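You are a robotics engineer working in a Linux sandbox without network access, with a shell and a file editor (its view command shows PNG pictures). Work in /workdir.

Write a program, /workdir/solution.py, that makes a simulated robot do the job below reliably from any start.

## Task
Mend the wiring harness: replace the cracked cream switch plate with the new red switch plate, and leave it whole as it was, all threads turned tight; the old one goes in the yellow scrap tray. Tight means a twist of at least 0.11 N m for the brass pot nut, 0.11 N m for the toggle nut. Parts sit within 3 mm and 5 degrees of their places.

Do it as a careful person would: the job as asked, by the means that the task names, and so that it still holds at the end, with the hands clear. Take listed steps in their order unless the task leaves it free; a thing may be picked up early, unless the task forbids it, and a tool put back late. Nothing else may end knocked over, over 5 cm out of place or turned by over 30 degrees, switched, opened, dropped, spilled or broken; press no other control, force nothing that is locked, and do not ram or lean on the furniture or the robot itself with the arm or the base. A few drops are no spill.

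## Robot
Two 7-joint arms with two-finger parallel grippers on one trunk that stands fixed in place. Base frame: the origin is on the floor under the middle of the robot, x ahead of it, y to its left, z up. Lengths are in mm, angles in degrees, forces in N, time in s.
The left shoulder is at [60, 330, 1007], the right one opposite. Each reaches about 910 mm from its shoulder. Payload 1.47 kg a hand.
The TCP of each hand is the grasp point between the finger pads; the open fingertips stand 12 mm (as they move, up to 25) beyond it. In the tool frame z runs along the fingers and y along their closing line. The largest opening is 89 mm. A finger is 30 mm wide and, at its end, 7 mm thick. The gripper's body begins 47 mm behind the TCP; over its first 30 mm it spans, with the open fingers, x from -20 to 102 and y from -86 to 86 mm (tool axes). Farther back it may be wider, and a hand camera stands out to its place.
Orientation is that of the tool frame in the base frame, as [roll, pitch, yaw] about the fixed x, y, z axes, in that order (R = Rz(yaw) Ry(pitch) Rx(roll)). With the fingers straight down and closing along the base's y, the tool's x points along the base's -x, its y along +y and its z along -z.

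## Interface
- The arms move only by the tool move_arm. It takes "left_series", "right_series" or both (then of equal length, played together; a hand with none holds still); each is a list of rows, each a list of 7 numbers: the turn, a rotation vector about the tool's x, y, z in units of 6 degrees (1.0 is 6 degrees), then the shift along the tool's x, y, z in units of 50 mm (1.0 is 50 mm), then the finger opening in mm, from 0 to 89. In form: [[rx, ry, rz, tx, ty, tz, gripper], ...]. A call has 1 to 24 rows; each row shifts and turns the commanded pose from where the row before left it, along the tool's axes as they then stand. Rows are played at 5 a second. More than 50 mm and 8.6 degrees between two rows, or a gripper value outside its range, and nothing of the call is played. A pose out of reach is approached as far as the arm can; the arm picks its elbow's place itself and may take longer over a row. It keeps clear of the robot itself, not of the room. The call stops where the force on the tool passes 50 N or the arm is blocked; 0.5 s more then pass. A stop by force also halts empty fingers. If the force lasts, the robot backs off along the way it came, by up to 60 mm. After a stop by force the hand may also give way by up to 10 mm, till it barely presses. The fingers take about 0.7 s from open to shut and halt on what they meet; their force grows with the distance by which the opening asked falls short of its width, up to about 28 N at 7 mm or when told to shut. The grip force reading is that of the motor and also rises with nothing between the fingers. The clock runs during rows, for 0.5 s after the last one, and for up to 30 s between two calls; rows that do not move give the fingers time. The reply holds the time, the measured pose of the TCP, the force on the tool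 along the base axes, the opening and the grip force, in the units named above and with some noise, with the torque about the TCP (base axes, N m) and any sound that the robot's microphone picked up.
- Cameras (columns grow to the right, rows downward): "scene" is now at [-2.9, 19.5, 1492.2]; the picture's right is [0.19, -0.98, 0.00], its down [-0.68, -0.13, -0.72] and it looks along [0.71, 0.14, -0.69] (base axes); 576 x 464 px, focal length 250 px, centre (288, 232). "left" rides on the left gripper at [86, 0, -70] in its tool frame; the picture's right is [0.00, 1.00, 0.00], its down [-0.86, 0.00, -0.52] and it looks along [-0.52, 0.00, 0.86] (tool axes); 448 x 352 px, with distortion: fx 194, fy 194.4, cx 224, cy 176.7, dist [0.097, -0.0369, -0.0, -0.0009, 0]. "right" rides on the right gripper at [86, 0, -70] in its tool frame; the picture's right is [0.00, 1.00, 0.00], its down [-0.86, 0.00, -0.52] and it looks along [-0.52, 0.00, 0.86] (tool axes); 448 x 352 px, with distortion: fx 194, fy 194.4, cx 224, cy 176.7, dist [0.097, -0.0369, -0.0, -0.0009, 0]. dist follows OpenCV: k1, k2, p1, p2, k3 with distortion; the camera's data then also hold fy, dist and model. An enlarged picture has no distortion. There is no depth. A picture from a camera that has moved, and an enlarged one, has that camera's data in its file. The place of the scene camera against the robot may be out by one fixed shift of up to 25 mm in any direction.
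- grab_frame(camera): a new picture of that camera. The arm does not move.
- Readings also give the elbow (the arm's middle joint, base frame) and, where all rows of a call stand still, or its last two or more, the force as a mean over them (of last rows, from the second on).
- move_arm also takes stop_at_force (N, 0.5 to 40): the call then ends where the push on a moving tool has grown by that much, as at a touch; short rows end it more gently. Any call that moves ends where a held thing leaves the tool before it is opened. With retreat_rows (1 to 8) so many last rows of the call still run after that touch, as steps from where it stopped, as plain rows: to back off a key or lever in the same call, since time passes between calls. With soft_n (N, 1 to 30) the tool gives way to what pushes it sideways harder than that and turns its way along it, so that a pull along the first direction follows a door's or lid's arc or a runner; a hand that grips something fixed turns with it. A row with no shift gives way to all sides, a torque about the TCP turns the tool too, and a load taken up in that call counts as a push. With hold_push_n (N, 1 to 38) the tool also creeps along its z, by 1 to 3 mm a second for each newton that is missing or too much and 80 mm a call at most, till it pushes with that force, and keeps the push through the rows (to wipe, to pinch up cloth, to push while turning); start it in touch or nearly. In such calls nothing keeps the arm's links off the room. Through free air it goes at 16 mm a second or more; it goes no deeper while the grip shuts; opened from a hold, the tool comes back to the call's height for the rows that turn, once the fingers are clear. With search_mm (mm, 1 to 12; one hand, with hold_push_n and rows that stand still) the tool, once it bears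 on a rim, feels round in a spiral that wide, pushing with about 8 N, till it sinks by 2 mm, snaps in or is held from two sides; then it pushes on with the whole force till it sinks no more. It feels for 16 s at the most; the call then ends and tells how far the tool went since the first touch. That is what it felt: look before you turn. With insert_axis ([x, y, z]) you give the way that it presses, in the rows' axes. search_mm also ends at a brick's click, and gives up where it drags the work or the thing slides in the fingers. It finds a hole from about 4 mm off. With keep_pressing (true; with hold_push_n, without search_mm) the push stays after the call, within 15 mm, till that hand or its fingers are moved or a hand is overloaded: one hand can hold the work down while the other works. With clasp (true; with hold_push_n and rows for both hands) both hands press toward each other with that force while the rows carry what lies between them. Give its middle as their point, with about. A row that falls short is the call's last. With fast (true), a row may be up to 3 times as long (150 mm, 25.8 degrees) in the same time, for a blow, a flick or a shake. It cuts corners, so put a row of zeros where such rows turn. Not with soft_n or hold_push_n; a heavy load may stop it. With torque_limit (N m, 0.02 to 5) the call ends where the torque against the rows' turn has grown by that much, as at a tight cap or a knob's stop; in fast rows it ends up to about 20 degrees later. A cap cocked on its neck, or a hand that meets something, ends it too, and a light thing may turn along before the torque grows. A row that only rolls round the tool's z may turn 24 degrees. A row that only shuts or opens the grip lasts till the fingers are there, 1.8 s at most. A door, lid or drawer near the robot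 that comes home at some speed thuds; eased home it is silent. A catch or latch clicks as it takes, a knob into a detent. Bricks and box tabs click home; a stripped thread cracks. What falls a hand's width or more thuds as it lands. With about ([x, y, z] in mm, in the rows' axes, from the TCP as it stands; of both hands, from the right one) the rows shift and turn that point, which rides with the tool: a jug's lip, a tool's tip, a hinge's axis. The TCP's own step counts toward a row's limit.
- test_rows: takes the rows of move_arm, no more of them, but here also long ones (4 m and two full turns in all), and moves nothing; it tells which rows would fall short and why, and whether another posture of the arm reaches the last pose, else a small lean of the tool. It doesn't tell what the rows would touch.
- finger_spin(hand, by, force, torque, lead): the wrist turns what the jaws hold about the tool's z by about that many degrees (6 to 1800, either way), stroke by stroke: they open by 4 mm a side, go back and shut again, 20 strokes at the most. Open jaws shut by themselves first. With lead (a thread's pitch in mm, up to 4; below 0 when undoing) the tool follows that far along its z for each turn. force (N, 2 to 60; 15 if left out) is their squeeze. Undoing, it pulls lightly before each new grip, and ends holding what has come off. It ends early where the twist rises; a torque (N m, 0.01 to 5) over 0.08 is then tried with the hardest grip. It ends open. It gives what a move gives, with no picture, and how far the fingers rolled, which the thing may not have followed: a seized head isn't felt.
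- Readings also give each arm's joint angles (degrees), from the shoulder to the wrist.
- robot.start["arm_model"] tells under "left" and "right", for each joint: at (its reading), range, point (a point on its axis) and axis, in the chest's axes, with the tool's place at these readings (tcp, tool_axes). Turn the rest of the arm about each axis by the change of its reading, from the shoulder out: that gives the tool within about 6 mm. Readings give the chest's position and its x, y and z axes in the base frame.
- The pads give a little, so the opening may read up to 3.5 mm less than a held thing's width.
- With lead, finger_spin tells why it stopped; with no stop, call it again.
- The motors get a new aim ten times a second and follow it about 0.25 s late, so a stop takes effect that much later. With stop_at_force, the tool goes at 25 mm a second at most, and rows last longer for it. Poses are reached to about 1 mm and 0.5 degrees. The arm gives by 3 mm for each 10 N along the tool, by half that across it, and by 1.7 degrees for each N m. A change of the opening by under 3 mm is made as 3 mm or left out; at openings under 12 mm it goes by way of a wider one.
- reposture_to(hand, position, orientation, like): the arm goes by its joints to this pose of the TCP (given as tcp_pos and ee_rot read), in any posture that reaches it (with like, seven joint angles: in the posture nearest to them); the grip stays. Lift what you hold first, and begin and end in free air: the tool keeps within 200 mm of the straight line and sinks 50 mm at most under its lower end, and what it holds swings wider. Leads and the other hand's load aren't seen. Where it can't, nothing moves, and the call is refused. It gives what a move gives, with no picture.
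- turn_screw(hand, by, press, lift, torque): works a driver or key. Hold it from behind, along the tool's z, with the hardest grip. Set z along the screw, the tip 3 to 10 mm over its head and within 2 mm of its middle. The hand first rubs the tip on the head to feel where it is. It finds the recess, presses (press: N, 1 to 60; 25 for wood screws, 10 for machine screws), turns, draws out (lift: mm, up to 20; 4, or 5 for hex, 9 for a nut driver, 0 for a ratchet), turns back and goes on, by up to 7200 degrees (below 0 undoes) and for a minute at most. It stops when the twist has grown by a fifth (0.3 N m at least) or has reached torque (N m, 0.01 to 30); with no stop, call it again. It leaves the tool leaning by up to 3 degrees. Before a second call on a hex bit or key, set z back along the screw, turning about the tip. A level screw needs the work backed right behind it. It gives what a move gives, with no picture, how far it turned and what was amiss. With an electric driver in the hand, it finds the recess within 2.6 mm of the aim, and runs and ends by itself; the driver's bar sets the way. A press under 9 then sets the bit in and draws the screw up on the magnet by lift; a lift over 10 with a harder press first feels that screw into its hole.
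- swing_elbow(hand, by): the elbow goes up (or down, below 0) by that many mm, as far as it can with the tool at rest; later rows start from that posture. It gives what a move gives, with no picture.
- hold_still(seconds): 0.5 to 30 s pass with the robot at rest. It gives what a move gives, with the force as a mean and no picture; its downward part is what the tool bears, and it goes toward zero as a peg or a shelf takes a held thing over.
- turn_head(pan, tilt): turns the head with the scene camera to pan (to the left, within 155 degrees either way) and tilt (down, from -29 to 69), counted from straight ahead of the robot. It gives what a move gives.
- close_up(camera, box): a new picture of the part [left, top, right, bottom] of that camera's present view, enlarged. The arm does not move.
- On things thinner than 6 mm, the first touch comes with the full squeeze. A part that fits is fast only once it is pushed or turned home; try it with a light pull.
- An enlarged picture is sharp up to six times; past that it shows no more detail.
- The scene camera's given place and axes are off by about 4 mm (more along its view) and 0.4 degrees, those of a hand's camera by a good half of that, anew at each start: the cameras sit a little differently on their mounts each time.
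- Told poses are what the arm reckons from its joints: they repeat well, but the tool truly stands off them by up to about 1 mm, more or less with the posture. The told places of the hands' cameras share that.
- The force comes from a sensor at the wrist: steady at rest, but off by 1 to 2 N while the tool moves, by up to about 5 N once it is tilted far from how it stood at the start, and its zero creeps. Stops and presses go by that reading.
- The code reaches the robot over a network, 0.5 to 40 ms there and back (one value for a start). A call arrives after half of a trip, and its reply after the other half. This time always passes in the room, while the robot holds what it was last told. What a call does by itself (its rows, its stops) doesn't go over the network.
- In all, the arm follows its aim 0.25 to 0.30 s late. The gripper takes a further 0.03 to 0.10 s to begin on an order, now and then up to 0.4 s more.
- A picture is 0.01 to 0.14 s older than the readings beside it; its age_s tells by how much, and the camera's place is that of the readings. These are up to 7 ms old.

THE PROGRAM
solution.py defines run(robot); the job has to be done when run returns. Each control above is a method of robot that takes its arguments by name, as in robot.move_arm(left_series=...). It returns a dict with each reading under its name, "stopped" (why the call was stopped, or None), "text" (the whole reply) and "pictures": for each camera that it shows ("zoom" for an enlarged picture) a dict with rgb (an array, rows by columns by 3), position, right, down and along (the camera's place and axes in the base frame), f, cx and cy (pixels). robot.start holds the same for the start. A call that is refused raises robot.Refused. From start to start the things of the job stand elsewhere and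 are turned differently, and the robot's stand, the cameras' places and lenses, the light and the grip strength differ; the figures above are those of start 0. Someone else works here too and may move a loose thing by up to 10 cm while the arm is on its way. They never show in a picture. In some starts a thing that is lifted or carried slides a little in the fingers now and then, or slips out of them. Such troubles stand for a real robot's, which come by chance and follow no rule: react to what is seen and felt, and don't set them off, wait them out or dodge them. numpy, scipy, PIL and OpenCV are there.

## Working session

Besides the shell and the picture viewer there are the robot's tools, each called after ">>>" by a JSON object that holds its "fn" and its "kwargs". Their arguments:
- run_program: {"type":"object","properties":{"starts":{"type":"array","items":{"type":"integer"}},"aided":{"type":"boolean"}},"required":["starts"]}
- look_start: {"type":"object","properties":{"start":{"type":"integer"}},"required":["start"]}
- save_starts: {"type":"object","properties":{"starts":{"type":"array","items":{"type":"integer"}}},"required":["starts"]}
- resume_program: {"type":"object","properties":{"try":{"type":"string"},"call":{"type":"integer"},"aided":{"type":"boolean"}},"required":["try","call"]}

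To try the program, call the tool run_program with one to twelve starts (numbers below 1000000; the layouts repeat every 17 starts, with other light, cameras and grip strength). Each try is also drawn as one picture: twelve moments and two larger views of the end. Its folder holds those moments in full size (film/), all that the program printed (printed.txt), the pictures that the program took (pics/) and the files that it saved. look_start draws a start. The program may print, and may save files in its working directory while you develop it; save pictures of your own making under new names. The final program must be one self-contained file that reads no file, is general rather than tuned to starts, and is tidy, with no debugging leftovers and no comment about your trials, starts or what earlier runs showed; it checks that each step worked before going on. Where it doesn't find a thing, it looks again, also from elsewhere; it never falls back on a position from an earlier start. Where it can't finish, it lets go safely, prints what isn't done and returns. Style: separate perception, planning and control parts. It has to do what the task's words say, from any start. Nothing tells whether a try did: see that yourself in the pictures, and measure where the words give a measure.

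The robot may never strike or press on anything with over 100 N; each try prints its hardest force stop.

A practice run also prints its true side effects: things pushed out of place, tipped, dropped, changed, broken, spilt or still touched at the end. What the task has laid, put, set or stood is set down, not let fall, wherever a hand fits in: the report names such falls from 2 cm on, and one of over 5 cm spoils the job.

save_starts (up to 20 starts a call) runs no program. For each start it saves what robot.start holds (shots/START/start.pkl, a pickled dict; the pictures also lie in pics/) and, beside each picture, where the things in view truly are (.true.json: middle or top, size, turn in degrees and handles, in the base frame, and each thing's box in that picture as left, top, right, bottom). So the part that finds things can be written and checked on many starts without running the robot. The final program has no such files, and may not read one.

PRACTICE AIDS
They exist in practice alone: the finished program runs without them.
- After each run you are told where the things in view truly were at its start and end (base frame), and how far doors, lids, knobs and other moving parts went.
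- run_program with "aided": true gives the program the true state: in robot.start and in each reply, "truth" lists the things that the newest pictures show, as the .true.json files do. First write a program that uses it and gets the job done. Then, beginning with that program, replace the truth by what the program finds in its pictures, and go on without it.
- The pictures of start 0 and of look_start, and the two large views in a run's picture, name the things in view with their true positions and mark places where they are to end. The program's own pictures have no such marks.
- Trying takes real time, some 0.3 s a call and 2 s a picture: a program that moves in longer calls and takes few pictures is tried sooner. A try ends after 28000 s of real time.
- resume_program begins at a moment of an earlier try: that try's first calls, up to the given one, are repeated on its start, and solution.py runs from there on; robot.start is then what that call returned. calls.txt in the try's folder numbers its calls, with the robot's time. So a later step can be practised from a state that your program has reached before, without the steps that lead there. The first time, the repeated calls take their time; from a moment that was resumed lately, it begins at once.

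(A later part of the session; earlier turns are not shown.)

```bash
cd /workdir; cat src/42_job.py
```

```text
# ======================================================================================================
# Planning: the steps of the job
# ======================================================================================================

class Worker:
    """Moves the hand in use about the bench, looks at things with it, and keeps the layout up to date."""

    HEAD_VIEWS = ((0, 45, [144, 90, 504, 380]), (8, 40, [130, 100, 530, 422]), (-8, 50, [40, 20, 540, 423]))

    def __init__(self, robot):
        self.robot, self.layout = robot, Layout()
        self.hands = {side: Hand(robot, side) for side in SHOULDERS}
        self.hand = None
        self.load = None                    # the thing in the fingers
        self.grip = self.first_grip = None  # its pose in the tool frame: as last seen, and as it was taken
        self.lean = 0.0                     # of the tool, for setting it down
        self.felt_height = None             # of the fitted plate, by the first hand that was used
        self.scene_error = np.zeros(3)

    # --- moving ---

    def stand_by(self, hand):
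        """Takes a hand out of the other's way and out of the head's view."""
        if hand.aim[2] < 1090.0:
            self.clear_height(hand)
            hand.travel(within_reach(hand.side, at(hand.aim, 1100.0), hand.aim_axes))
        hand.travel([280.0, SHOULDERS[hand.side][1] * 1.03, 1200.0], downward(HEADING[hand.side]))

    def use(self, side):
        if self.hand is not self.hands[side]:
            if self.hand:
                self.stand_by(self.hand)
            self.hand = self.hands[side]
        if not self.hand.camera.calibrated:
            self.calibrate()

    def clear_height(self, hand):
        if hand.aim[2] < self.layout.hover - 1.0:
            hand.rise(min(hand.aim[2] + 30.0, self.layout.hover), step=10.0)
            hand.travel(within_reach(hand.side, at(hand.aim, self.layout.hover), hand.aim_axes, 3.0))

    def go(self, position, axes, opening=None, exact=False):
        """Goes up to a safe height, across, and carefully down to a pose."""
        hand = self.hand
        if np.linalg.norm((position - hand.aim)[:2]) > 25.0 or np.linalg.norm(turn_vector(axes.T @ hand.aim_axes)) > 15:
            self.clear_height(hand)
            above = at(position, max(position[2], self.layout.hover))
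            hand.travel(within_reach(hand.side, above, axes, 3.0), axes, opening)
        other_opening = lambda: opening is not None and abs(opening - hand.aim_opening) > 1.0
        if position[2] < min(hand.aim[2], self.layout.hover) - 3.0:
            if other_opening():
                hand.set_fingers(opening)
            if hand.move(position, axes, step=5.0, stop_at_force=5.0):
                raise Fault("something is in the way")
        if exact or other_opening() or hand.misses(position, axes, 1.5, 1.0):
            hand.travel(position, axes, opening, exact=exact)

    def go_near(self, position, axes, opening=None):
        self.go(within_reach(self.hand.side, position, axes, 5.0), axes, opening)

    def tool_for(self, pose):
        """The tool's pose that brings the load to a pose."""
        return pose.carrying(self.grip.inverse())

    def let_go(self, extra=9.0):
        """Opens the fingers where the load is."""
        load, self.load = self.load, None
        load.pose = self.hand.pose.carrying(self.grip)
        self.hand.set_fingers(load.width + extra)

    # --- looking ---

    def look(self, points, at_load=False):
        """A picture from the hand in use. On request it also measures how the load lies in the fingers."""
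        hand, load = self.hand, self.load
        if at_load:
            points = np.vstack([points, surroundings(load.shape, hand.pose.carrying(self.grip), 6.0)])
        view = hand.look(points)
        if at_load:
            match = held_pose(view, load.shape, self.first_grip, isinstance(load, Part))
            if match.quality < 0.5:
                raise Fault(f"the {load.name} is not seen in the fingers")
            self.grip = match.pose
        if load:
            view.hide(load.shape.placed(view.tool.carrying(self.grip)))
        return view

    def survey(self):
        """Maps the bench with the head's camera, from other angles too if a thing is not found."""
        layout = self.layout
        for hand in self.hands.values():
            self.stand_by(hand)
        for pan, tilt, window in self.HEAD_VIEWS:
            self.robot.turn_head(pan=pan, tilt=tilt)
            bench = BenchMap(View(self.robot.close_up(camera="scene", box=window)["pictures"]["zoom"]))
            found = {"holder": bench.holder(layout.holder_outline),
                     "tray": bench.tray(),
                     "new plate": bench.new_plate()}
            if all(found.values()):
                break
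        return bench, {name: Pose(pose.pos - self.scene_error, pose.axes) for name, pose in found.items() if pose}

    def find_again(self, name, height):
        """Where the head's camera sees a thing that is no longer where it was."""
        found = self.survey()[1]
        if name not in found:
            raise Fault(f"the {name} is not to be seen")
        return Pose(at(found[name].pos, self.layout.bench + height), found[name].axes)

    def get_bearings(self):
        """Finds everything roughly with the head, then the holder exactly with a hand."""
        layout = self.layout
        bench, found = self.survey()
        if len(found) < 3:
            raise Fault("the holder, the tray and the new plate are not all to be seen")
        layout.holder = found["holder"]
        self.use(layout.side_for(layout.holder.pos))
        self.scene_error = found["holder"].pos - layout.holder.pos
        layout.tray = Pose(at(found["tray"].pos - self.scene_error, layout.bench), found["tray"].axes)
        plate = Pose(at(found["new plate"].pos - self.scene_error, layout.bench + REST_HEIGHT), found["new plate"].axes)
        behind = -np.sign(plate.local(layout.holder.pos)[1])
        layout.new_plate.pose, layout.rest = plate, plate.nudged([0, REST_OFFSET * behind, -REST_HEIGHT, 0, 0, 0])
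        board = bench.peg_board()
        if board:
            self.find_peg_board(Pose(at(board.pos - self.scene_error, layout.bench + BOARD_HEIGHT), board.axes))
        seen_height = layout.bench + self.scene_error[2]
        layout.spots = bench.view.at_height(bench.points.reshape(-1, 3), seen_height) - self.scene_error
        known = (layout.things() + TRAY.placed(layout.tray)).placed(Pose(self.scene_error))
        layout.room, layout.covered = bench.floor_plan(found["holder"], known)

    def find_peg_board(self, rough):
        """Its pegs are in the way of the fingers, and look like parts."""
        layout = self.layout
        self.go_near(at(rough.pos, layout.hover + 25.0), downward(HEADING[self.hand.side]), WIDE_OPEN)
        match = find_oblong(self.look(surroundings(BOARD, rough, 12.0)), BOARD, PEGS, [rough], 12.0, [3, 3, 0, 0, 0, 2])
        layout.board = match.pose if match.quality > 0.5 else None

    def view_holder(self, axes, reach):
        layout = self.layout
        self.go_near(layout.holder.pos + 86.0 * UP, axes, None if self.load else WIDE_OPEN)
        view = self.look(surroundings(BASE + PLATE, layout.holder, reach))
        poses = [layout.holder.turned(yaw) for yaw in ((0,) if reach < 15 else (0, -4, 4))]
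        leeway = [3, 3, 0 if self.hand.camera.calibrated else 6, 0, 0, 2]
        return view, find_oblong(view, layout.holder_outline, layout.posts_shape(), poses, reach, leeway)

    def find_holder(self):
        layout = self.layout
        for reach, afresh in ((12.0, False), (48.0, False), (48.0, True)):
            if afresh:
                layout.holder = self.find_again("holder", PLATE_HEIGHT)
            view, match = self.view_holder(layout.along_holder(self.hand.side), reach)
            if match.quality > 0.7:
                layout.holder = match.pose
                return view
        raise Fault("the holder is not to be seen")

    def feel_height(self):
        """The height of the fitted plate, from a light touch of one fingertip on the middle post or its knob."""
        layout, hand = self.layout, self.hand
        top = KNOB.seat + KNOB.height if KNOB in layout.kinds_on(MIDDLE_POT) else MIDDLE_POT.top
        above = layout.holder.pos + (top + tip_length(0.0) + 14.0) * UP
        self.go(above + 4.0 * layout.across_holder(hand.side), hand.aim_axes, 0.0)
        if not hand.descend(above[2] - 26.0, slow=26.0):
            raise Fault("the middle post is not where it was seen")
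        height = hand.tip[2] - top
        self.clear_height(hand)
        return height

    def calibrate(self):
        """Measures how the camera sits on the hand: sideways by a half turn over the holder, in height by a touch.

        The arms tell heights a little differently. Where the second one reaches the post, it is matched to the first.
        """
        layout, hand = self.layout, self.hand
        self.find_holder()
        sightings = [self.view_holder(layout.along_holder(hand.side) @ yawed(roll), 14.0) for roll in (180.0, 0.0)]
        if min(match.quality for _, match in sightings) < 0.7:
            raise Fault("the holder is not seen well")
        layout.holder = hand.camera.calibrate([(view, match.pose) for view, match in sightings],
                                              layout.holder_outline + layout.posts_shape())
        if self.felt_height is None:
            felt = self.felt_height = self.feel_height()
        elif layout.margin(hand.side, layout.holder.pos) > 3.0:
            felt = np.clip(self.feel_height(), self.felt_height - 4.0, self.felt_height + 4.0)
        else:
            felt = self.felt_height
        hand.camera.correct_height(layout.holder.pos[2], felt)
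        hand.correct_height(self.felt_height - felt)
        layout.holder = Pose(at(layout.holder.pos, self.felt_height), layout.holder.axes)

    def sight_post(self, post, opening=None):
        """Looks at a post from close by, with the load if there is one, and corrects the holder's place."""
        layout = self.layout
        for again in (False, True):
            if again:
                self.find_holder()
            axes, mark = layout.along_holder(self.hand.side), layout.mark_of(post)
            self.go_near(at(layout.holder.place(post.frame.pos) - 10.0 * axes[:, 0], layout.hover), axes, opening)
            view = self.look(surroundings(mark, layout.holder, 9.0), at_load=bool(self.load))
            match = search(view, mark, [layout.holder], 4.0, 0.6, [1, 1, 0, 0, 0, 0])
            if match.quality > 0.55:
                layout.holder = match.pose
                return
        raise Fault("the post is not to be seen")

    def sight_holder_past_plate(self):
        """Corrects the holder's place from beside it, keeping the plate in the fingers level."""
        layout, shape = self.layout, BASE + self.layout.posts_shape()
        for reach, height, afresh in ((5.0, 10.0, False), (48.0, 50.0, False), (48.0, 50.0, True)):
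            if afresh:
                layout.holder = self.find_again("holder", PLATE_HEIGHT)
            tool, aside = self.tool_for(layout.holder), layout.across_holder(self.hand.side)
            self.go_near(at(tool.pos + 42.0 * aside - 55.0 * tool.axes[:, 2], layout.hover + height), tool.axes)
            view = self.look(surroundings(BASE + PLATE, layout.holder, reach), at_load=True)
            poses = [layout.holder.turned(yaw) for yaw in ((0,) if reach < 15 else (0, -4, 4))]
            match = search(view, shape, poses, reach, 1.0 if reach < 15 else 2.0, [1, 1, 0, 0, 0, 0.5])
            if match.quality > 0.5:
                layout.holder = match.pose
                return
        raise Fault("the holder is not seen beside the new plate")

    def sight_stems(self):
        """The holder's pose by the two nearest stems, which stand through the plate in the fingers."""
        layout, hand = self.layout, self.hand
        eye = layout.holder.local(hand.pose.place(hand.camera.mount.pos))
        stems = sum((post.stem.placed(post.frame) for post in POSTS if post.x * eye[0] >= 0), Shape())
        view = hand.look(surroundings(stems, layout.holder, 8.0))
        match = search(view, stems, [layout.holder], 2.0, 0.4, [0.7, 0.7, 0, 0, 0, 0.3])
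        return match.pose if match.quality > 0.45 else layout.holder

    def sight_part(self, part):
        """Looks from close above whether a loose part lies upright where it is thought to, and corrects its place."""
        layout, position = self.layout, part.pose.pos
        self.use(layout.side_for(position, layout.seat(part)))
        near_holder = np.all(np.abs(layout.holder.local(position)[:2]) < [135.0, 90.0])
        axes = downward(heading_of(layout.way_round(self.hand.side, part).axes))
        self.go_near(at(position, layout.hover if near_holder else position[2] + 60.0), axes, part.opening)
        view = self.look(surroundings(part.shape, part.pose, 14.0))
        match = search(view, part.kind.face, [Pose(position)], 12.0, 1.0, [2, 2, 2, 0, 0, 0])
        seen = match.quality > 0.68 and layout.may_lie_at(part, match.pose.pos)
        if seen:
            part.pose = match.pose
        return seen

    def sight_part_on_post(self, part):
        """Looks whether a part that was lost near its post has fallen back onto it, and corrects its place."""
        layout, seat = self.layout, self.layout.seat(part)
        if np.linalg.norm(part.pose.pos - seat) > 150.0:
            return False
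        self.use(layout.side_for(seat))
        axes = layout.along_holder(self.hand.side)
        self.go_near(at(seat - 10.0 * axes[:, 0], layout.hover), axes, WIDE_OPEN)
        poses = [Pose(seat), Pose(layout.thread_start(part))]
        view = self.look(surroundings(part.shape, poses[1], 12.0))
        match = search(view, part.shape, poses, 2.5, 0.6, [1, 1, 0.7, 4, 4, 0])
        if match.quality > 0.42:
            part.pose, part.tumbled = match.pose, False
        return match.quality > 0.42

    def sweep_for(self, part):
        """Looks in wider and wider rings round a part's last place. Yields the lines of sight to its look-alikes."""
        layout, kind = self.layout, part.kind
        tiles = sorted(itertools.product((0, -150, 150), (0, -130, 130, -260, 260)), key=np.linalg.norm)
        for tile, turned in [(tiles[0], turned) for turned in (0, 90, -90)] + [(tile, 0) for tile in tiles[1:]]:
            middle = at(part.pose.pos[:2] + tile, layout.bench + kind.height / 2)
            self.use(layout.side_for(middle))
            axes = downward(HEADING[self.hand.side] + turned)
            self.go_near(at(middle - 55.0 * axes[:, 0], layout.hover + 25.0), axes, WIDE_OPEN)
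            view = self.look(surroundings(part.shape, Pose(middle), 85.0))
            view.hide(layout.pegs, margin=1.5)
            poses = [pose for height in (3.0, 36.0) for pose in kind.poses_about(middle + height * UP)]
< truncated lines 274-333 >
...d = match.pose, match.pose.tilt > 8.0
                return True
        return False

    def find_plate(self, plate):
        """Finds a plate where it was last seen, or at any tilt round there, or else with the head."""
        if plate.fitted:
            self.find_holder()
            plate.pose = self.layout.holder
        elif not (not plate.tumbled and self.sight_plate(plate, 14.0, 4) or self.search_plate(plate)):
            if plate is self.layout.new_plate:
                plate.pose = self.find_again("new plate", REST_HEIGHT)
            if not self.sight_plate(plate, 30.0, 8):
                raise Fault(f"the {plate.name} is not to be found")

    def find_tray(self, axes):
        layout = self.layout
        for reach, afresh in ((20.0, False), (20.0, True)):
            if afresh:
                layout.tray = self.find_again("tray", 0.0)
            self.go_near(at(layout.tray.pos, layout.hover + 15.0), axes)
            view = self.look(surroundings(TRAY, layout.tray, reach), at_load=bool(self.load))
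            match = search(view, TRAY, [layout.tray.turned(yaw) for yaw in (0, -3, 3)], reach, 2.0, [3, 3, 0, 0, 0, 2])
            if match.quality > 0.55:
                layout.tray = match.pose
                return view
        raise Fault("the tray is not to be seen")


class Job(Worker):
    """The steps of the job. Each can be begun again from wherever a fault has left things."""

    TRIES = 10

    def __init__(self, robot):
        super().__init__(robot)
        self.faults = 0     # in the step at hand

    def steps(self):
        layout = self.layout
        steps = [("find the things", self.get_bearings, ())]
        steps += [(f"take off a {part.name}", self.take_off, (part,)) for part in layout.parts]
        steps += [("lay the old plate in the tray", self.scrap_old_plate, ())]
        steps += [("fit the new plate", self.fit_new_plate, ())]
        steps += [(f"put back a {part.name}", self.put_back, (part,))
                  for part in layout.washers + layout.nuts + layout.knobs]
        return steps

    def run(self):
        steps = self.steps()
        while steps and self.attempt(*steps[0]):
            steps.pop(0)
        self.attempt("withdraw", self.withdraw, ())
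        print("Not done: " + "; ".join(name for name, _, _ in steps) if steps else "Done.")

    def attempt(self, name, step, arguments):
        self.faults = 0
        while self.faults < self.TRIES:
            try:
                if self.faults:
                    self.regroup()
                step(*arguments)
                return True
            except Exception as fault:      # a refused picture or a failed computation is met like any fault
                print(f"{name}: {fault}")
                self.faults += 1
        return False

    def regroup(self):
        """After a fault: frees the fingers unless they still carry something, and goes up."""
        hand, load = self.hand, self.load
        if load and hand.set_fingers(0.0) < load.width / 2:
            load.pose, load.tumbled = hand.pose.carrying(self.grip), True
            self.load = None
        if hand:
            if not self.load:
                hand.set_fingers(hand.opening + 8.0)
            self.clear_height(hand)

    def withdraw(self):
        if self.hand:
            self.regroup()
            if self.load:
                try:
                    self.set_aside()
                except Fault:
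                    self.hand.descend(self.layout.bench)
                    self.let_go()
            self.stand_by(self.hand)

    # --- small parts ---

    def carry(self, load, grip):
        load.fitted, load.blocked = False, []
        self.load, self.grip, self.first_grip = load, grip, grip
        self.lean = max(round(lean_of(self.hand.aim_axes)), 0.0)

    def take_hold(self, part, pose):
        """Notes that the fingers have a part, which they have centred between them, and lifts it clear."""
        tool = self.hand.pose
        axes = pose.axes if pose.tilt > 10.0 else yawed(heading_of(tool.axes))
        middle = tool.place(tool.local(part.kind.middle(pose)) * [1, 0, 1])
        self.carry(part, Pose(middle - part.kind.height / 2 * axes[:, 2], axes).seen_from(tool))
        self.hand.lift(min(self.hand.aim[2] + 30.0, self.layout.hover), force=8.0)

    def pick(self, part, pose, tool):
        """Takes a part by its sides, with the fingertips just over what it lies on or leans against.

        After each failure a shallower grip is risked: if it does not hold, it shakes the part into another place.
        """
        hand, shortfall = self.hand, 0.8 + 0.7 * len(part.blocked)
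        part.blocked.append(tool)
        self.go(at(tool.pos, min(hand.aim[2], tool.pos[2] + 37.0)), tool.axes, part.opening, exact=True)
        if hand.descend(tool.pos[2] - 3.5):
            if (part.kind.middle(pose) - hand.tip) @ hand.axes[:, 2] > shortfall:
                raise Fault(f"the fingers do not get down round the {part.name}")
            if hand.pos[2] - tool.pos[2] < 2.8:
                pose = pose.raised(hand.pos[2] - tool.pos[2])
            hand.rise(hand.aim[2] + 0.9)
        hand.grip(part.width)
        self.take_hold(part, pose)

    def pick_loose(self, part):
        """Takes a loose part upright. One that lies tilted or far off is first set down anew."""
        for _ in range(6):
            self.find_part(part)
            tool = self.layout.way_round(self.hand.side, part)
            self.pick(part, part.pose, tool)
            lean = round(lean_of(tool.axes))
            if part.upright and not lean and abs(self.grip.pos[0]) < 9.0:
                return
            if lean == TIP_OVER_FROM:
                self.lean = TIP_OVER_TO
            self.set_aside()
        raise Fault(f"the {part.name} does not come to lie upright")

    def grip_knob(self, knob):
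        hand, seat = self.hand, self.layout.seat(knob)
        hand.travel(at(seat, hand.aim[2]), exact=True)
        if hand.rise(seat[2] + 2.0 + tip_length(knob.width), step=4.0, stop_at_force=4.0):
            raise Fault("the fingers do not get down round the knob")
        hand.grip(knob.width)

    def pull_knob(self, knob):
        self.grip_knob(knob)
        self.hand.rise(self.hand.aim[2] + 6.0, step=3.0)
        self.take_hold(knob, Pose(self.layout.seat(knob) + 6.0 * UP))

    def take_off(self, part):
        layout = self.layout
        if part.fitted:
            self.use(layout.side_for(layout.seat(part)))
            self.sight_post(part.post, part.opening)
            if part.kind is KNOB:
                self.pull_knob(part)
            elif part.kind is WASHER:
                seat = Pose(layout.seat(part))
                self.pick(part, seat, Pose(seat.pos + tip_length(part.opening) * UP, self.hand.aim_axes))
            else:
                NutDriver(self.hand, part.kind, layout.seat(part), -1).undo()
                self.take_hold(part, Pose(layout.thread_start(part)))
        elif self.load is not part:
            self.pick_loose(part)
        self.set_aside()
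        if not self.sight_part(part):
            raise Fault(f"the {part.name} does not lie where it was put")

    def set_aside(self):
        """Sets the load down on a free spot of the bench."""
        layout, hand, load = self.layout, self.hand, self.load
        spot = layout.free_spot(hand.side, load)
        axes = layout.way_down(hand.side, load, spot, self.lean)
        corners = self.grip.place(load.shape.corners) @ axes.T
        fingertips = box((-15.0, 15.0), (0.0,), (tip_length(load.width),)) @ axes.T
        level = spot[2] - np.vstack([corners, fingertips])[:, 2].min()
        self.go(at(spot - corners.mean(axis=0), level + 25.0), axes)
        if not hand.descend(level - 9.0, slow=15.0) or hand.pos[2] > level + max(7.0, np.ptp(corners[:, 2]) - 2.0):
            layout.rule_out(spot, 15.0)
            raise Fault("the bench is not bare there")
        hand.rise(hand.aim[2] + 0.4)
        self.let_go()
        load.tumbled = load.pose.tilt > 40.0
        load.pose = Pose(at(spot, layout.bench), load.pose.axes if load.tumbled else yawed(load.pose.yaw))
        hand.rise(hand.aim[2] + 30.0, step=10.0)

    def lower_onto_post(self, target, entry, slack):
        """Lowers the load past the stems to where it enters, and on to its target. On a rim it feels for the way."""
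        hand, tool = self.hand, self.tool_for(target)
        hand.travel(at(tool.pos, hand.aim[2]), tool.axes, exact=True)
        if not hand.descend(tool.pos[2] + entry + 3.0, slow=0.0):
            if isinstance(self.load, Plate):
                tool = self.tool_for(self.sight_stems())
            hand.home_in(tool, self.grip.pos)
            hand.descend(tool.pos[2] - 4.0, slow=30.0)
        for width in (2.0, 3.0, 4.0):
            if hand.pos[2] > tool.pos[2] + slack:
                hand.feel_into_place(width)
        if hand.pos[2] > tool.pos[2] + slack:
            raise Fault(f"the {self.load.name} does not go down its post")

    def put_onto_post(self, part):
        layout, post = self.layout, part.post
        if self.load is not part:
            self.pick_loose(part)
        if layout.margin(self.hand.side, layout.seat(part)) < 3.0 or self.faults == 3:
            self.set_aside()
            self.pick_loose(part)
        self.sight_post(post)
        if part.kind.pitch:
            target, entry, slack = layout.thread_start(part), 0.0, 3.0
        else:
            target, entry, slack = layout.seat(part), (post.top if part.kind is KNOB else post.thread_top), 4.5
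            entry -= part.kind.seat
        self.lower_onto_post(Pose(target, yawed(heading_of(self.hand.aim_axes))), entry, slack)
        self.let_go()
        part.fitted = True

    def put_back(self, part):
        layout = self.layout
        if not part.fitted:
            self.put_onto_post(part)
        else:
            self.use(layout.side_for(layout.seat(part)))
            self.sight_post(part.post, part.opening)
        if part.kind is KNOB:
            self.press_knob(part)
        elif part.kind.pitch:
            driver = NutDriver(self.hand, part.kind, layout.seat(part), 1)
            driver.start()
            print(f"{part.name}: tight with {driver.run_down():.2f} N m")
        self.clear_height(self.hand)

    def press_knob(self, knob):
        """Presses a knob home with the shut fingertips."""
        hand, top = self.hand, self.layout.seat(knob) + KNOB.height * UP
        self.clear_height(hand)
        self.go(at(top, self.layout.hover + 3.0), self.layout.along_holder(hand.side), exact=True)
        hand.set_fingers(0.0)
        level = top[2] + tip_length(0.0)
        if not hand.descend(level - 4.0, slow=14.0):
            knob.fitted = False
            raise Fault("the knob is not on its shaft")
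        hand.sounds = ""
        for force in (20.0, 25.0, 30.0):
            hand.rise(level - force, step=0.1 + force / 24, stop_at_force=force)
            hand.set_pose(at(top, level + 4.0), hand.aim_axes)
            if "snap" in hand.sounds:
                return
        hand.rise(level + 8.0)
        hand.set_fingers(knob.opening)
        self.grip_knob(knob)
        if not hand.resists_pull():
            raise Fault("the knob does not snap home")
        hand.set_fingers(knob.opening)

    # --- plates ---

    def pick_plate(self, plate, targets):
        """Takes a plate by its long edges, in a way that also reaches one of the target poses.

        After a failure it tries another depth, since the fingertips may have met something under the plate.
        """
        layout = self.layout
        side, grip = choose_plate_grip(plate.pose, targets, layout.hover, self.hand.side)
        self.use(side)
        hand, tool = self.hand, plate_tool(plate.pose, grip)
        self.go(tool.pos + 25.0 * UP, tool.axes, PLATE_WIDTH + 10.0)
        view = self.look(surroundings(PLATE, plate.pose, 6.0))
        shape, level = PLATE + (layout.posts_shape() if plate.fitted else HOLES), layout.lying_level(plate.pose)
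        match = search(view, shape, [plate.pose, level], 6.0, 1.0, [2, 2, 1, 0.2, 0.3, 1])
        if match.quality < 0.55:
            raise Fault(f"the {plate.name} is no longer where it was")
        plate.pose = steadied(view, shape, match, level).pose
        tool = plate_tool(plate.pose, grip).raised(1.5 * (len(plate.blocked) % 3))
        plate.blocked.append(tool)
        hand.travel(at(tool.pos, hand.aim[2]), tool.axes, exact=True)
        if hand.descend(tool.pos[2], slow=9.0):
            if hand.pos[2] > tool.pos[2] + 8.5:
                raise Fault(f"the fingers do not get down round the {plate.name}")
            hand.rise(hand.aim[2] + 0.4)
        hand.grip(PLATE_WIDTH)
        grip = plate.pose.seen_from(hand.pose)
        hand.lift(hand.aim[2] + 12.0, force=8.0)
        self.carry(plate, grip)
        hand.lift(layout.hover + 10.0, force=8.0)

    def scrap_old_plate(self):
        """One that has slipped into the tray is laid down anew, unless the fingers cannot get at it there."""
        layout, plate = self.layout, self.layout.old_plate
        places = lambda: [layout.tray.raised(TRAY_FLOOR + PLATE_THICKNESS).turned(end) for end in (0, 180)]
        if self.load is not plate:
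            self.find_plate(plate)
            if self.faults > 1 and layout.in_tray(plate):
                return
            self.pick_plate(plate, places())
        hand = self.hand
        best_tool = lambda: max(map(self.tool_for, places()), key=lambda tool: ease_of(hand.side, tool, layout.hover))
        self.find_tray(best_tool().axes)
        tool = best_tool()
        self.go(tool.pos + 40.0 * UP, tool.axes)
        if not hand.descend(tool.pos[2] - 9.0, slow=20.0) or hand.pos[2] > tool.pos[2] + 16.0:
            raise Fault("the old plate does not get down into the tray")
        hand.rise(hand.aim[2] + 0.4)
        self.let_go(8.0)
        plate.pose = Pose(at(plate.pose.pos, layout.bench + TRAY_FLOOR + PLATE_THICKNESS), plate.pose.axes)
        self.clear_height(hand)
        self.find_plate(plate)
        if not layout.in_tray(plate):
            raise Fault("the old plate does not lie in the tray")

    def fit_new_plate(self):
        layout, plate = self.layout, self.layout.new_plate
        if self.load is not plate:
            self.find_plate(plate)
            self.pick_plate(plate, [layout.holder])
        self.sight_holder_past_plate()
        self.lower_onto_post(layout.holder, entry=MIDDLE_POT.thread_top + PLATE_THICKNESS, slack=4.0)
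        self.let_go(8.0)
        self.clear_height(self.hand)
        self.find_plate(plate)
        corners = layout.holder.local(plate.pose.place(PLATE.corners))
        if np.any(np.abs(corners).max(axis=0) > np.abs(PLATE.corners).max(axis=0) + [8.0, 8.0, 2.5]):
            raise Fault("the new plate does not lie flat on the holder")
        plate.fitted = True


def run(robot):
    Job(robot).run()
```

```bash
cd /workdir; sed -n 268,338p src/42_job.py
```

```text
            self.use(layout.side_for(middle))
            axes = downward(HEADING[self.hand.side] + turned)
            self.go_near(at(middle - 55.0 * axes[:, 0], layout.hover + 25.0), axes, WIDE_OPEN)
            view = self.look(surroundings(part.shape, Pose(middle), 85.0))
            view.hide(layout.pegs, margin=1.5)
            poses = [pose for height in (3.0, 36.0) for pose in kind.poses_about(middle + height * UP)]
            lines = [layout.places_in_line(view, kind.middle(match.pose))
                     for match in look_alikes(view, part.shape, poses, 90.0, 2.0) if match.quality > 0.38]
            yield from [line for line in lines if not layout.meets_other_part(part, line)][:3]

    def examine(self, part, line):
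        """Looks from two sides at something that lies on a line of sight, and matches a part to it."""
        layout, views, middle = self.layout, [], line.mean(axis=0)
        self.use(layout.side_for(middle, layout.seat(part)))
        for heading in layout.view_headings(self.hand.side, middle):
            self.go_near(at(middle, layout.hover), downward(heading), WIDE_OPEN)
            views.append(self.look(np.vstack([surroundings(part.shape, Pose(end), 12.0) for end in line[[0, -1]]])))
            views[-1].hide(layout.pegs, margin=1.5)
        return locate_part(views, part.kind, line, part.pose.axes[:, 2])

    def find_part(self, part):
        """Finds a loose part where it was put or on its post, or else at any tilt round there.

        A fair match waits for a better one.
        """
        if not part.tumbled and part.upright and self.sight_part(part) or self.sight_part_on_post(part):
            return
        matches = []
        for count, line in enumerate(self.sweep_for(part)):
            match = self.examine(part, line)
            foot = part.kind.foot(match.pose)
            if self.layout.may_lie_at(part, foot):
                failures = sum(np.linalg.norm((tool.pos - foot)[:2]) < 18.0 for tool in part.blocked)
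                matches = ranked(matches + [Match(match.pose, match.quality - 0.015 * failures)])
            if matches and matches[0].quality > max(0.43, 0.58 - 0.04 * count):
                part.pose, part.tumbled = matches[0].pose, False
                return
        raise Fault(f"the {part.name} is not to be found")

    def sight_plate(self, plate, reach, spread):
        """Looks whether a plate lies level near where it is thought to, and corrects its place."""
        side = self.hand.side
        axes = downward(HEADING[side] + wrap(plate.pose.yaw - HEADING[side], 180.0))
        self.go_near(at(plate.pose.pos, self.layout.hover + 10.0), axes, WIDE_OPEN)
        view = self.look(surroundings(PLATE, plate.pose, reach))
        poses = plate_poses(plate.pose.pos, plate.pose.yaw + np.arange(-spread, spread + 1, 4))
        match = find_oblong(view, PLATE, HOLES, poses, reach, [3, 3, 5, 0.5, 1, 2])
        if match.quality > 0.65:
            plate.pose = match.pose
        return match.quality > 0.65

    def search_plate(self, plate):
        """Looks widely round a plate's last place from two sides, which together tell how it lies."""
        layout, views = self.layout, []
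        middle = at(plate.pose.pos, layout.bench)
        self.use(layout.side_for(middle))
        for turned in (-35.0, 35.0):
            axes = downward(HEADING[self.hand.side] + turned)
            self.go_near(at(middle - 30.0 * axes[:, 0], layout.hover + 60.0), axes, WIDE_OPEN)
            views.append(self.look(surroundings(PLATE, Pose(middle, plate.pose.axes), 110.0)))
        for view in views:
            rough = spot_plate(view, middle, plate.pose.yaw, is_red=plate is layout.new_plate)
            match = rough and locate_plate(views, rough, [view.at_height(rough.pos, layout.bench + height)
                                                          for height in np.arange(1.0, 74.0, 3.0)])
            if match and match.quality > 0.55:
                plate.pose, plate.tumbled = match.pose, match.pose.tilt > 8.0
                return True
        return False

    def find_plate(self, plate):
        """Finds a plate where it was last seen, or at any tilt round there, or else with the head."""
```

```bash
cd /workdir; cat src/30_ctrl.py
```

```text
# ======================================================================================================
# Control
# ======================================================================================================

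class Hand:
    """One arm with its gripper and camera. It keeps track of the commanded pose and checks each move."""

    ROW_SHIFT, ROW_TURN, ROW_ROLL, MAX_ROWS = 40.0, 8.0, 23.0, 24

    def __init__(self, robot, side):
        self.robot, self.side, self.sounds = robot, side, ""
        self.offset = np.zeros(3)       # of the tool from its told place
        self.read(robot.start)
        self.adopt_pose()
        self.camera = HandCamera(robot, side, self.pose)
        self.aim_opening = min(self.opening, WIDE_OPEN)

    def read(self, reply):
        value = lambda name: reply[f"{self.side}_{name}"]
        self.pos = value("tcp_pos") + self.offset
        self.axes = Rotation.from_euler("xyz", value("ee_rot"), degrees=True).as_matrix()
        self.force = np.array(reply.get(f"{self.side}_mean force", value("force")), float)
        self.twist = -float(np.dot(value("wrist_torque"), self.axes[:, 2]))
        self.opening, self.joints = value("opening"), list(value("joint angles"))
        self.stopped = reply["stopped"]
        self.sounds += "".join(line for line in reply["text"].splitlines() if line.startswith("heard"))

    def call(self, control, **arguments):
        try:
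            self.read(getattr(self.robot, control)(**arguments))
        except self.robot.Refused as refusal:
            raise Fault(f"{control} was refused for the {self.side} arm: {refusal}")
        if self.stopped and "left the tool" in self.stopped:
            self.adopt_pose()
            raise Fault("it slipped out of the fingers")

    def adopt_pose(self):
        self.aim, self.aim_axes = self.pos.copy(), self.axes.copy()

    def correct_height(self, by):
        """From now on counts the tool's place that much higher."""
        self.offset, self.pos, self.aim = (place + by * UP for place in (self.offset, self.pos, self.aim))

    def look(self, points):
        return self.camera.look(self.pose, self.offset, self.opening, points)

    @property
    def pose(self):
        return Pose(self.pos, self.axes)

    @property
    def tip(self):
        """The point between the fingertips."""
        return self.pos + self.axes[:, 2] * tip_length(self.opening)

    @property
    def wrist(self):
        """How far the wrist is rolled clockwise from the middle of its range."""
        return self.joints[6] * (1 if self.side == "right" else -1)

    def misses(self, pos, axes, shift, angle):
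        return np.linalg.norm(self.pos - pos) > shift or np.linalg.norm(turn_vector(axes.T @ self.axes)) > angle

    def still_rows(self, count):
        return [[0.0] * 6 + [self.aim_opening]] * count

    def rows_to(self, pos, axes, step, roll, roll_step):
        """Rows along a straight line. With no roll given, the tool rolls the way round that the wrist allows."""
        z0, z1 = self.aim_axes[:, 2], axes[:, 2]
        normal = np.cross(z0, z1)
        swung = math.degrees(math.atan2(np.linalg.norm(normal), z0 @ z1))
        swing = normal / max(np.linalg.norm(normal), 1e-9) * swung
        if roll is None:
            shoulder = SHOULDERS[self.side]
            roll = -self.wrist - wrap(bearing(pos - shoulder) - bearing(self.aim - shoulder))
        roll += wrap(turn_vector((turn(swing) @ self.aim_axes).T @ axes)[2] - roll)
        turning = abs(roll) / roll_step if swung < 1e-6 else (abs(roll) + swung) / self.ROW_TURN
        count = max(1, math.ceil(np.linalg.norm(pos - self.aim) / step), math.ceil(turning))
        rows, before = [], self.aim_axes
        for k in range(1, count + 1):
            after = turn(swing * k / count) @ self.aim_axes @ yawed(roll * k / count)
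            shift = before.T @ (pos - self.aim) / count
            rows.append([*turn_vector(before.T @ after).round(7) / 6, *shift / 50, self.aim_opening])
            before = after
        return rows

    def play(self, rows, **options):
        rows = [[float(v) for v in row] for row in rows]
        for first in range(0, len(rows), self.MAX_ROWS):
            self.call("move_arm", **{f"{self.side}_series": rows[first:first + self.MAX_ROWS]}, **options)
            if self.stopped:
                break

    def move(self, pos=None, axes=None, step=ROW_SHIFT, roll=None, roll_step=ROW_TURN, rest=0, **stops):
        """Goes toward a pose. Tells whether a stop that was asked for came, and fails on any other."""
        pos = self.aim if pos is None else np.array(pos, float)
        axes = self.aim_axes if axes is None else axes
        self.play(self.rows_to(pos, axes, step, roll, roll_step) + self.still_rows(rest), **stops)
        way = pos - self.aim
        if not self.stopped:
            self.aim, self.aim_axes = pos.copy(), axes.copy()
        elif "row's line" in self.stopped and np.linalg.norm(way) > 0.1:
            self.aim = self.aim + unit(way) * ((self.pos - self.aim) @ unit(way))
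        else:
            self.adopt_pose()
        if self.stopped and not stops:
            raise Fault(f"the {self.side} arm was stopped: {self.stopped}")
        return bool(self.stopped)

    def set_pose(self, pos, axes):
        """Commands a pose that the tool is already close to, which clears what the rows' sum has drifted."""
        self.call("reposture_to", hand=self.side, position=[float(v) for v in pos - self.offset], like=self.joints,
                  orientation=[float(v) for v in Rotation.from_matrix(axes).as_euler("xyz", degrees=True)])
        self.aim, self.aim_axes = pos.copy(), axes.copy()

    def travel(self, pos=None, axes=None, opening=None, step=ROW_SHIFT, exact=False):
        """Goes to a pose in free air and makes sure that it has arrived."""
        pos = self.aim if pos is None else np.array(pos, float)
        axes = self.aim_axes if axes is None else axes
        if opening is not None:
            self.aim_opening = float(np.clip(opening, 0.0, WIDE_OPEN))
        for _ in range(3):
            self.move(pos, axes, step, rest=1)
            if not self.misses(pos, axes, 5.0, 3.0):
                break
            self.adopt_pose()
        else:
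            raise Fault(f"the {self.side} arm does not reach {pos.round()}")
        if exact or self.misses(pos, axes, 1.5, 0.7):
            self.set_pose(pos, axes)

    def home_in(self, tool, point):
        """Takes the last tenths of a millimetre off a held point's way to where a pose puts it, by aiming past."""
        for slack in np.linspace(0.25, 0.6, 8):
            shift, spin = at(tool.place(point) - self.pose.place(point), 0.0), turn_vector(tool.axes @ self.axes.T)[2]
            if np.linalg.norm(shift) < slack and abs(spin) < 0.8 * slack:
                break
            self.move(self.aim + 0.8 * shift, yawed(spin) @ self.aim_axes, rest=1)

    def rise(self, height, step=ROW_SHIFT, **stops):
        return self.move(at(self.aim, height), step=step, **stops)

    def descend(self, lowest, slow=7.0, force=2.0):
        """Goes straight down, the last stretch slowly, and tells whether it came to bear on something."""
        if self.aim[2] > lowest + slow + 2 and self.rise(lowest + slow, step=3.0, stop_at_force=force + 1):
            return True
        return self.aim[2] > lowest + 0.1 and self.rise(lowest, step=1.0, stop_at_force=force)

    def lift(self, height, force):
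        """Goes straight up, slowly at first, and fails if something holds it back."""
        for z, step in ((min(self.aim[2] + 12, height), 2.0), (height, 5.0)):
            if self.rise(z, step, stop_at_force=force):
                raise Fault("it is caught")

    def resists_pull(self):
        """Tries with a light pull whether the held thing is fast."""
        height = self.aim[2]
        fast = self.rise(height + 3.0, step=0.75, stop_at_force=3.0)
        self.rise(height)
        return fast

    def feel_into_place(self, width, push=4.0):
        """Feels round in a spiral till the held part sinks, then takes the push off it."""
        down = [float(v) for v in self.aim_axes.T @ -UP]
        self.play(self.still_rows(3), hold_push_n=push, search_mm=width, insert_axis=down)
        self.set_pose(self.pos + 0.5 * UP, self.aim_axes)

    def set_fingers(self, opening):
        """Opens or shuts the fingers. The arm yields upward where they bear on something, so the aim follows."""
        self.aim_opening = float(np.clip(opening, 0.0, WIDE_OPEN))
        self.play(self.still_rows(1))
        if self.stopped:
            self.adopt_pose()
        elif self.pos[2] - self.aim[2] > 0.9:
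            self.aim[2] = self.pos[2]
        return self.opening

    def grip(self, width):
        """Shuts the fingers and makes sure that they hold something of this width."""
        if not width - 3.5 < self.set_fingers(0.0) < width + 1.5:
            raise Fault(f"the fingers closed to {self.opening:.1f} mm where {width:.0f} mm were expected")

    def roll_by(self, degrees, pos=None, roll_step=ROW_ROLL, **stops):
        """Rolls the tool clockwise about its axis. Returns how far it got."""
        before = self.aim_axes
        stopped = self.move(pos, before @ yawed(degrees), roll=degrees, roll_step=roll_step, **stops)
        if not stopped:
            return degrees
        middle = degrees / 2
        return middle + wrap(turn_vector(before.T @ self.axes)[2] - middle)

    def mean_twist(self, readings=4):
        """The twist with which the held thing resists a clockwise roll."""
        twists = [self.twist]
        for _ in range(readings - 1):
            self.play(self.still_rows(1))
            twists.append(self.twist)
        return float(np.mean(twists))


class NutDriver:
    """Turns a nut with the fingertips, stroke by stroke. Way 1 is clockwise, way -1 undoes."""

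    STROKE = 225.0              # whole flats of the nut, so that each new grip lies on flats again
    THREAD = 6.05 * 360.0       # from loose to tight
    SEATED_TWIST, ENOUGH_TWIST, AIM_TWIST = 0.15, 0.15, 0.19

    def __init__(self, hand, kind, seat, way):
        """Brings the fingertips down round the nut till they touch its seat."""
        self.hand, self.kind, self.way = hand, kind, way
        self.axes = downward(bearing(seat - SHOULDERS[hand.side]) - 180.0 + way * self.STROKE / 2)
        hand.travel(at(seat, hand.aim[2]), self.axes, opening=kind.width + 8)
        hand.travel(opening=kind.width + 4.5, exact=True)
        level = seat[2] + tip_length(hand.opening)
        if not hand.descend(level - 4.0, slow=8.5) or hand.pos[2] > level + 2.0:
            raise Fault(f"the fingers do not get down round the {kind.name}")
        self.middle = at(seat, hand.pos[2] + 1.15)
        hand.move(self.middle + 0.25 * way * UP, rest=1)

    def stroke(self, **stops):
        self.hand.grip(self.kind.width)
        return self.hand.roll_by(self.way * self.STROKE, self.middle - 0.25 * self.way * UP, **stops)

    def wind_back(self):
        """Lets go and rolls back by whole flats."""
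        hand, start = self.hand, self.middle + 0.25 * self.way * UP
        axes = self.axes @ yawed(wrap(turn_vector(self.axes.T @ hand.aim_axes)[2], 45.0))
        hand.set_fingers(self.kind.width + 8)
        hand.move(start, axes, roll_step=hand.ROW_ROLL)
        if hand.misses(start, axes, 1.0, 0.7):
            hand.travel(exact=True)

    def undo(self):
        """Ends with the loose nut in the fingers."""
        for count in range(1, 22):
            self.stroke()
            if count * self.STROKE > self.THREAD and not self.hand.resists_pull():
                return
            self.wind_back()
        raise Fault(f"the {self.kind.name} does not come off")

    def start(self):
        for _ in range(3):
            self.stroke()
            started = self.hand.resists_pull()
            self.wind_back()
            if started:
                return
        raise Fault(f"the {self.kind.name} does not take the thread")

    def run_down(self):
        """Turns a started nut till it is tight, and returns the twist that it took."""
        turned = self.STROKE
        for _ in range(14):
            rolled = self.stroke(torque_limit=self.SEATED_TWIST)
            turned += rolled
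            self.wind_back()
            if rolled < self.STROKE or turned > self.THREAD:
                twist = self.tighten()
                if twist >= self.ENOUGH_TWIST:
                    return twist
        raise Fault(f"the {self.kind.name} does not get tight")

    def tighten(self):
        """Rolls on through a flat in small steps. Returns the greatest twist that two steps in a row averaged."""
        hand, twists, greatest = self.hand, [0.0], 0.0
        zero = hand.mean_twist()
        hand.grip(self.kind.width)
        while len(twists) <= 16 and greatest < self.AIM_TWIST:
            hand.roll_by(4.0, self.middle)
            twists.append(hand.twist - zero)
            greatest = max(greatest, float(np.mean(twists[-2:])))
        self.wind_back()
        return greatest
```

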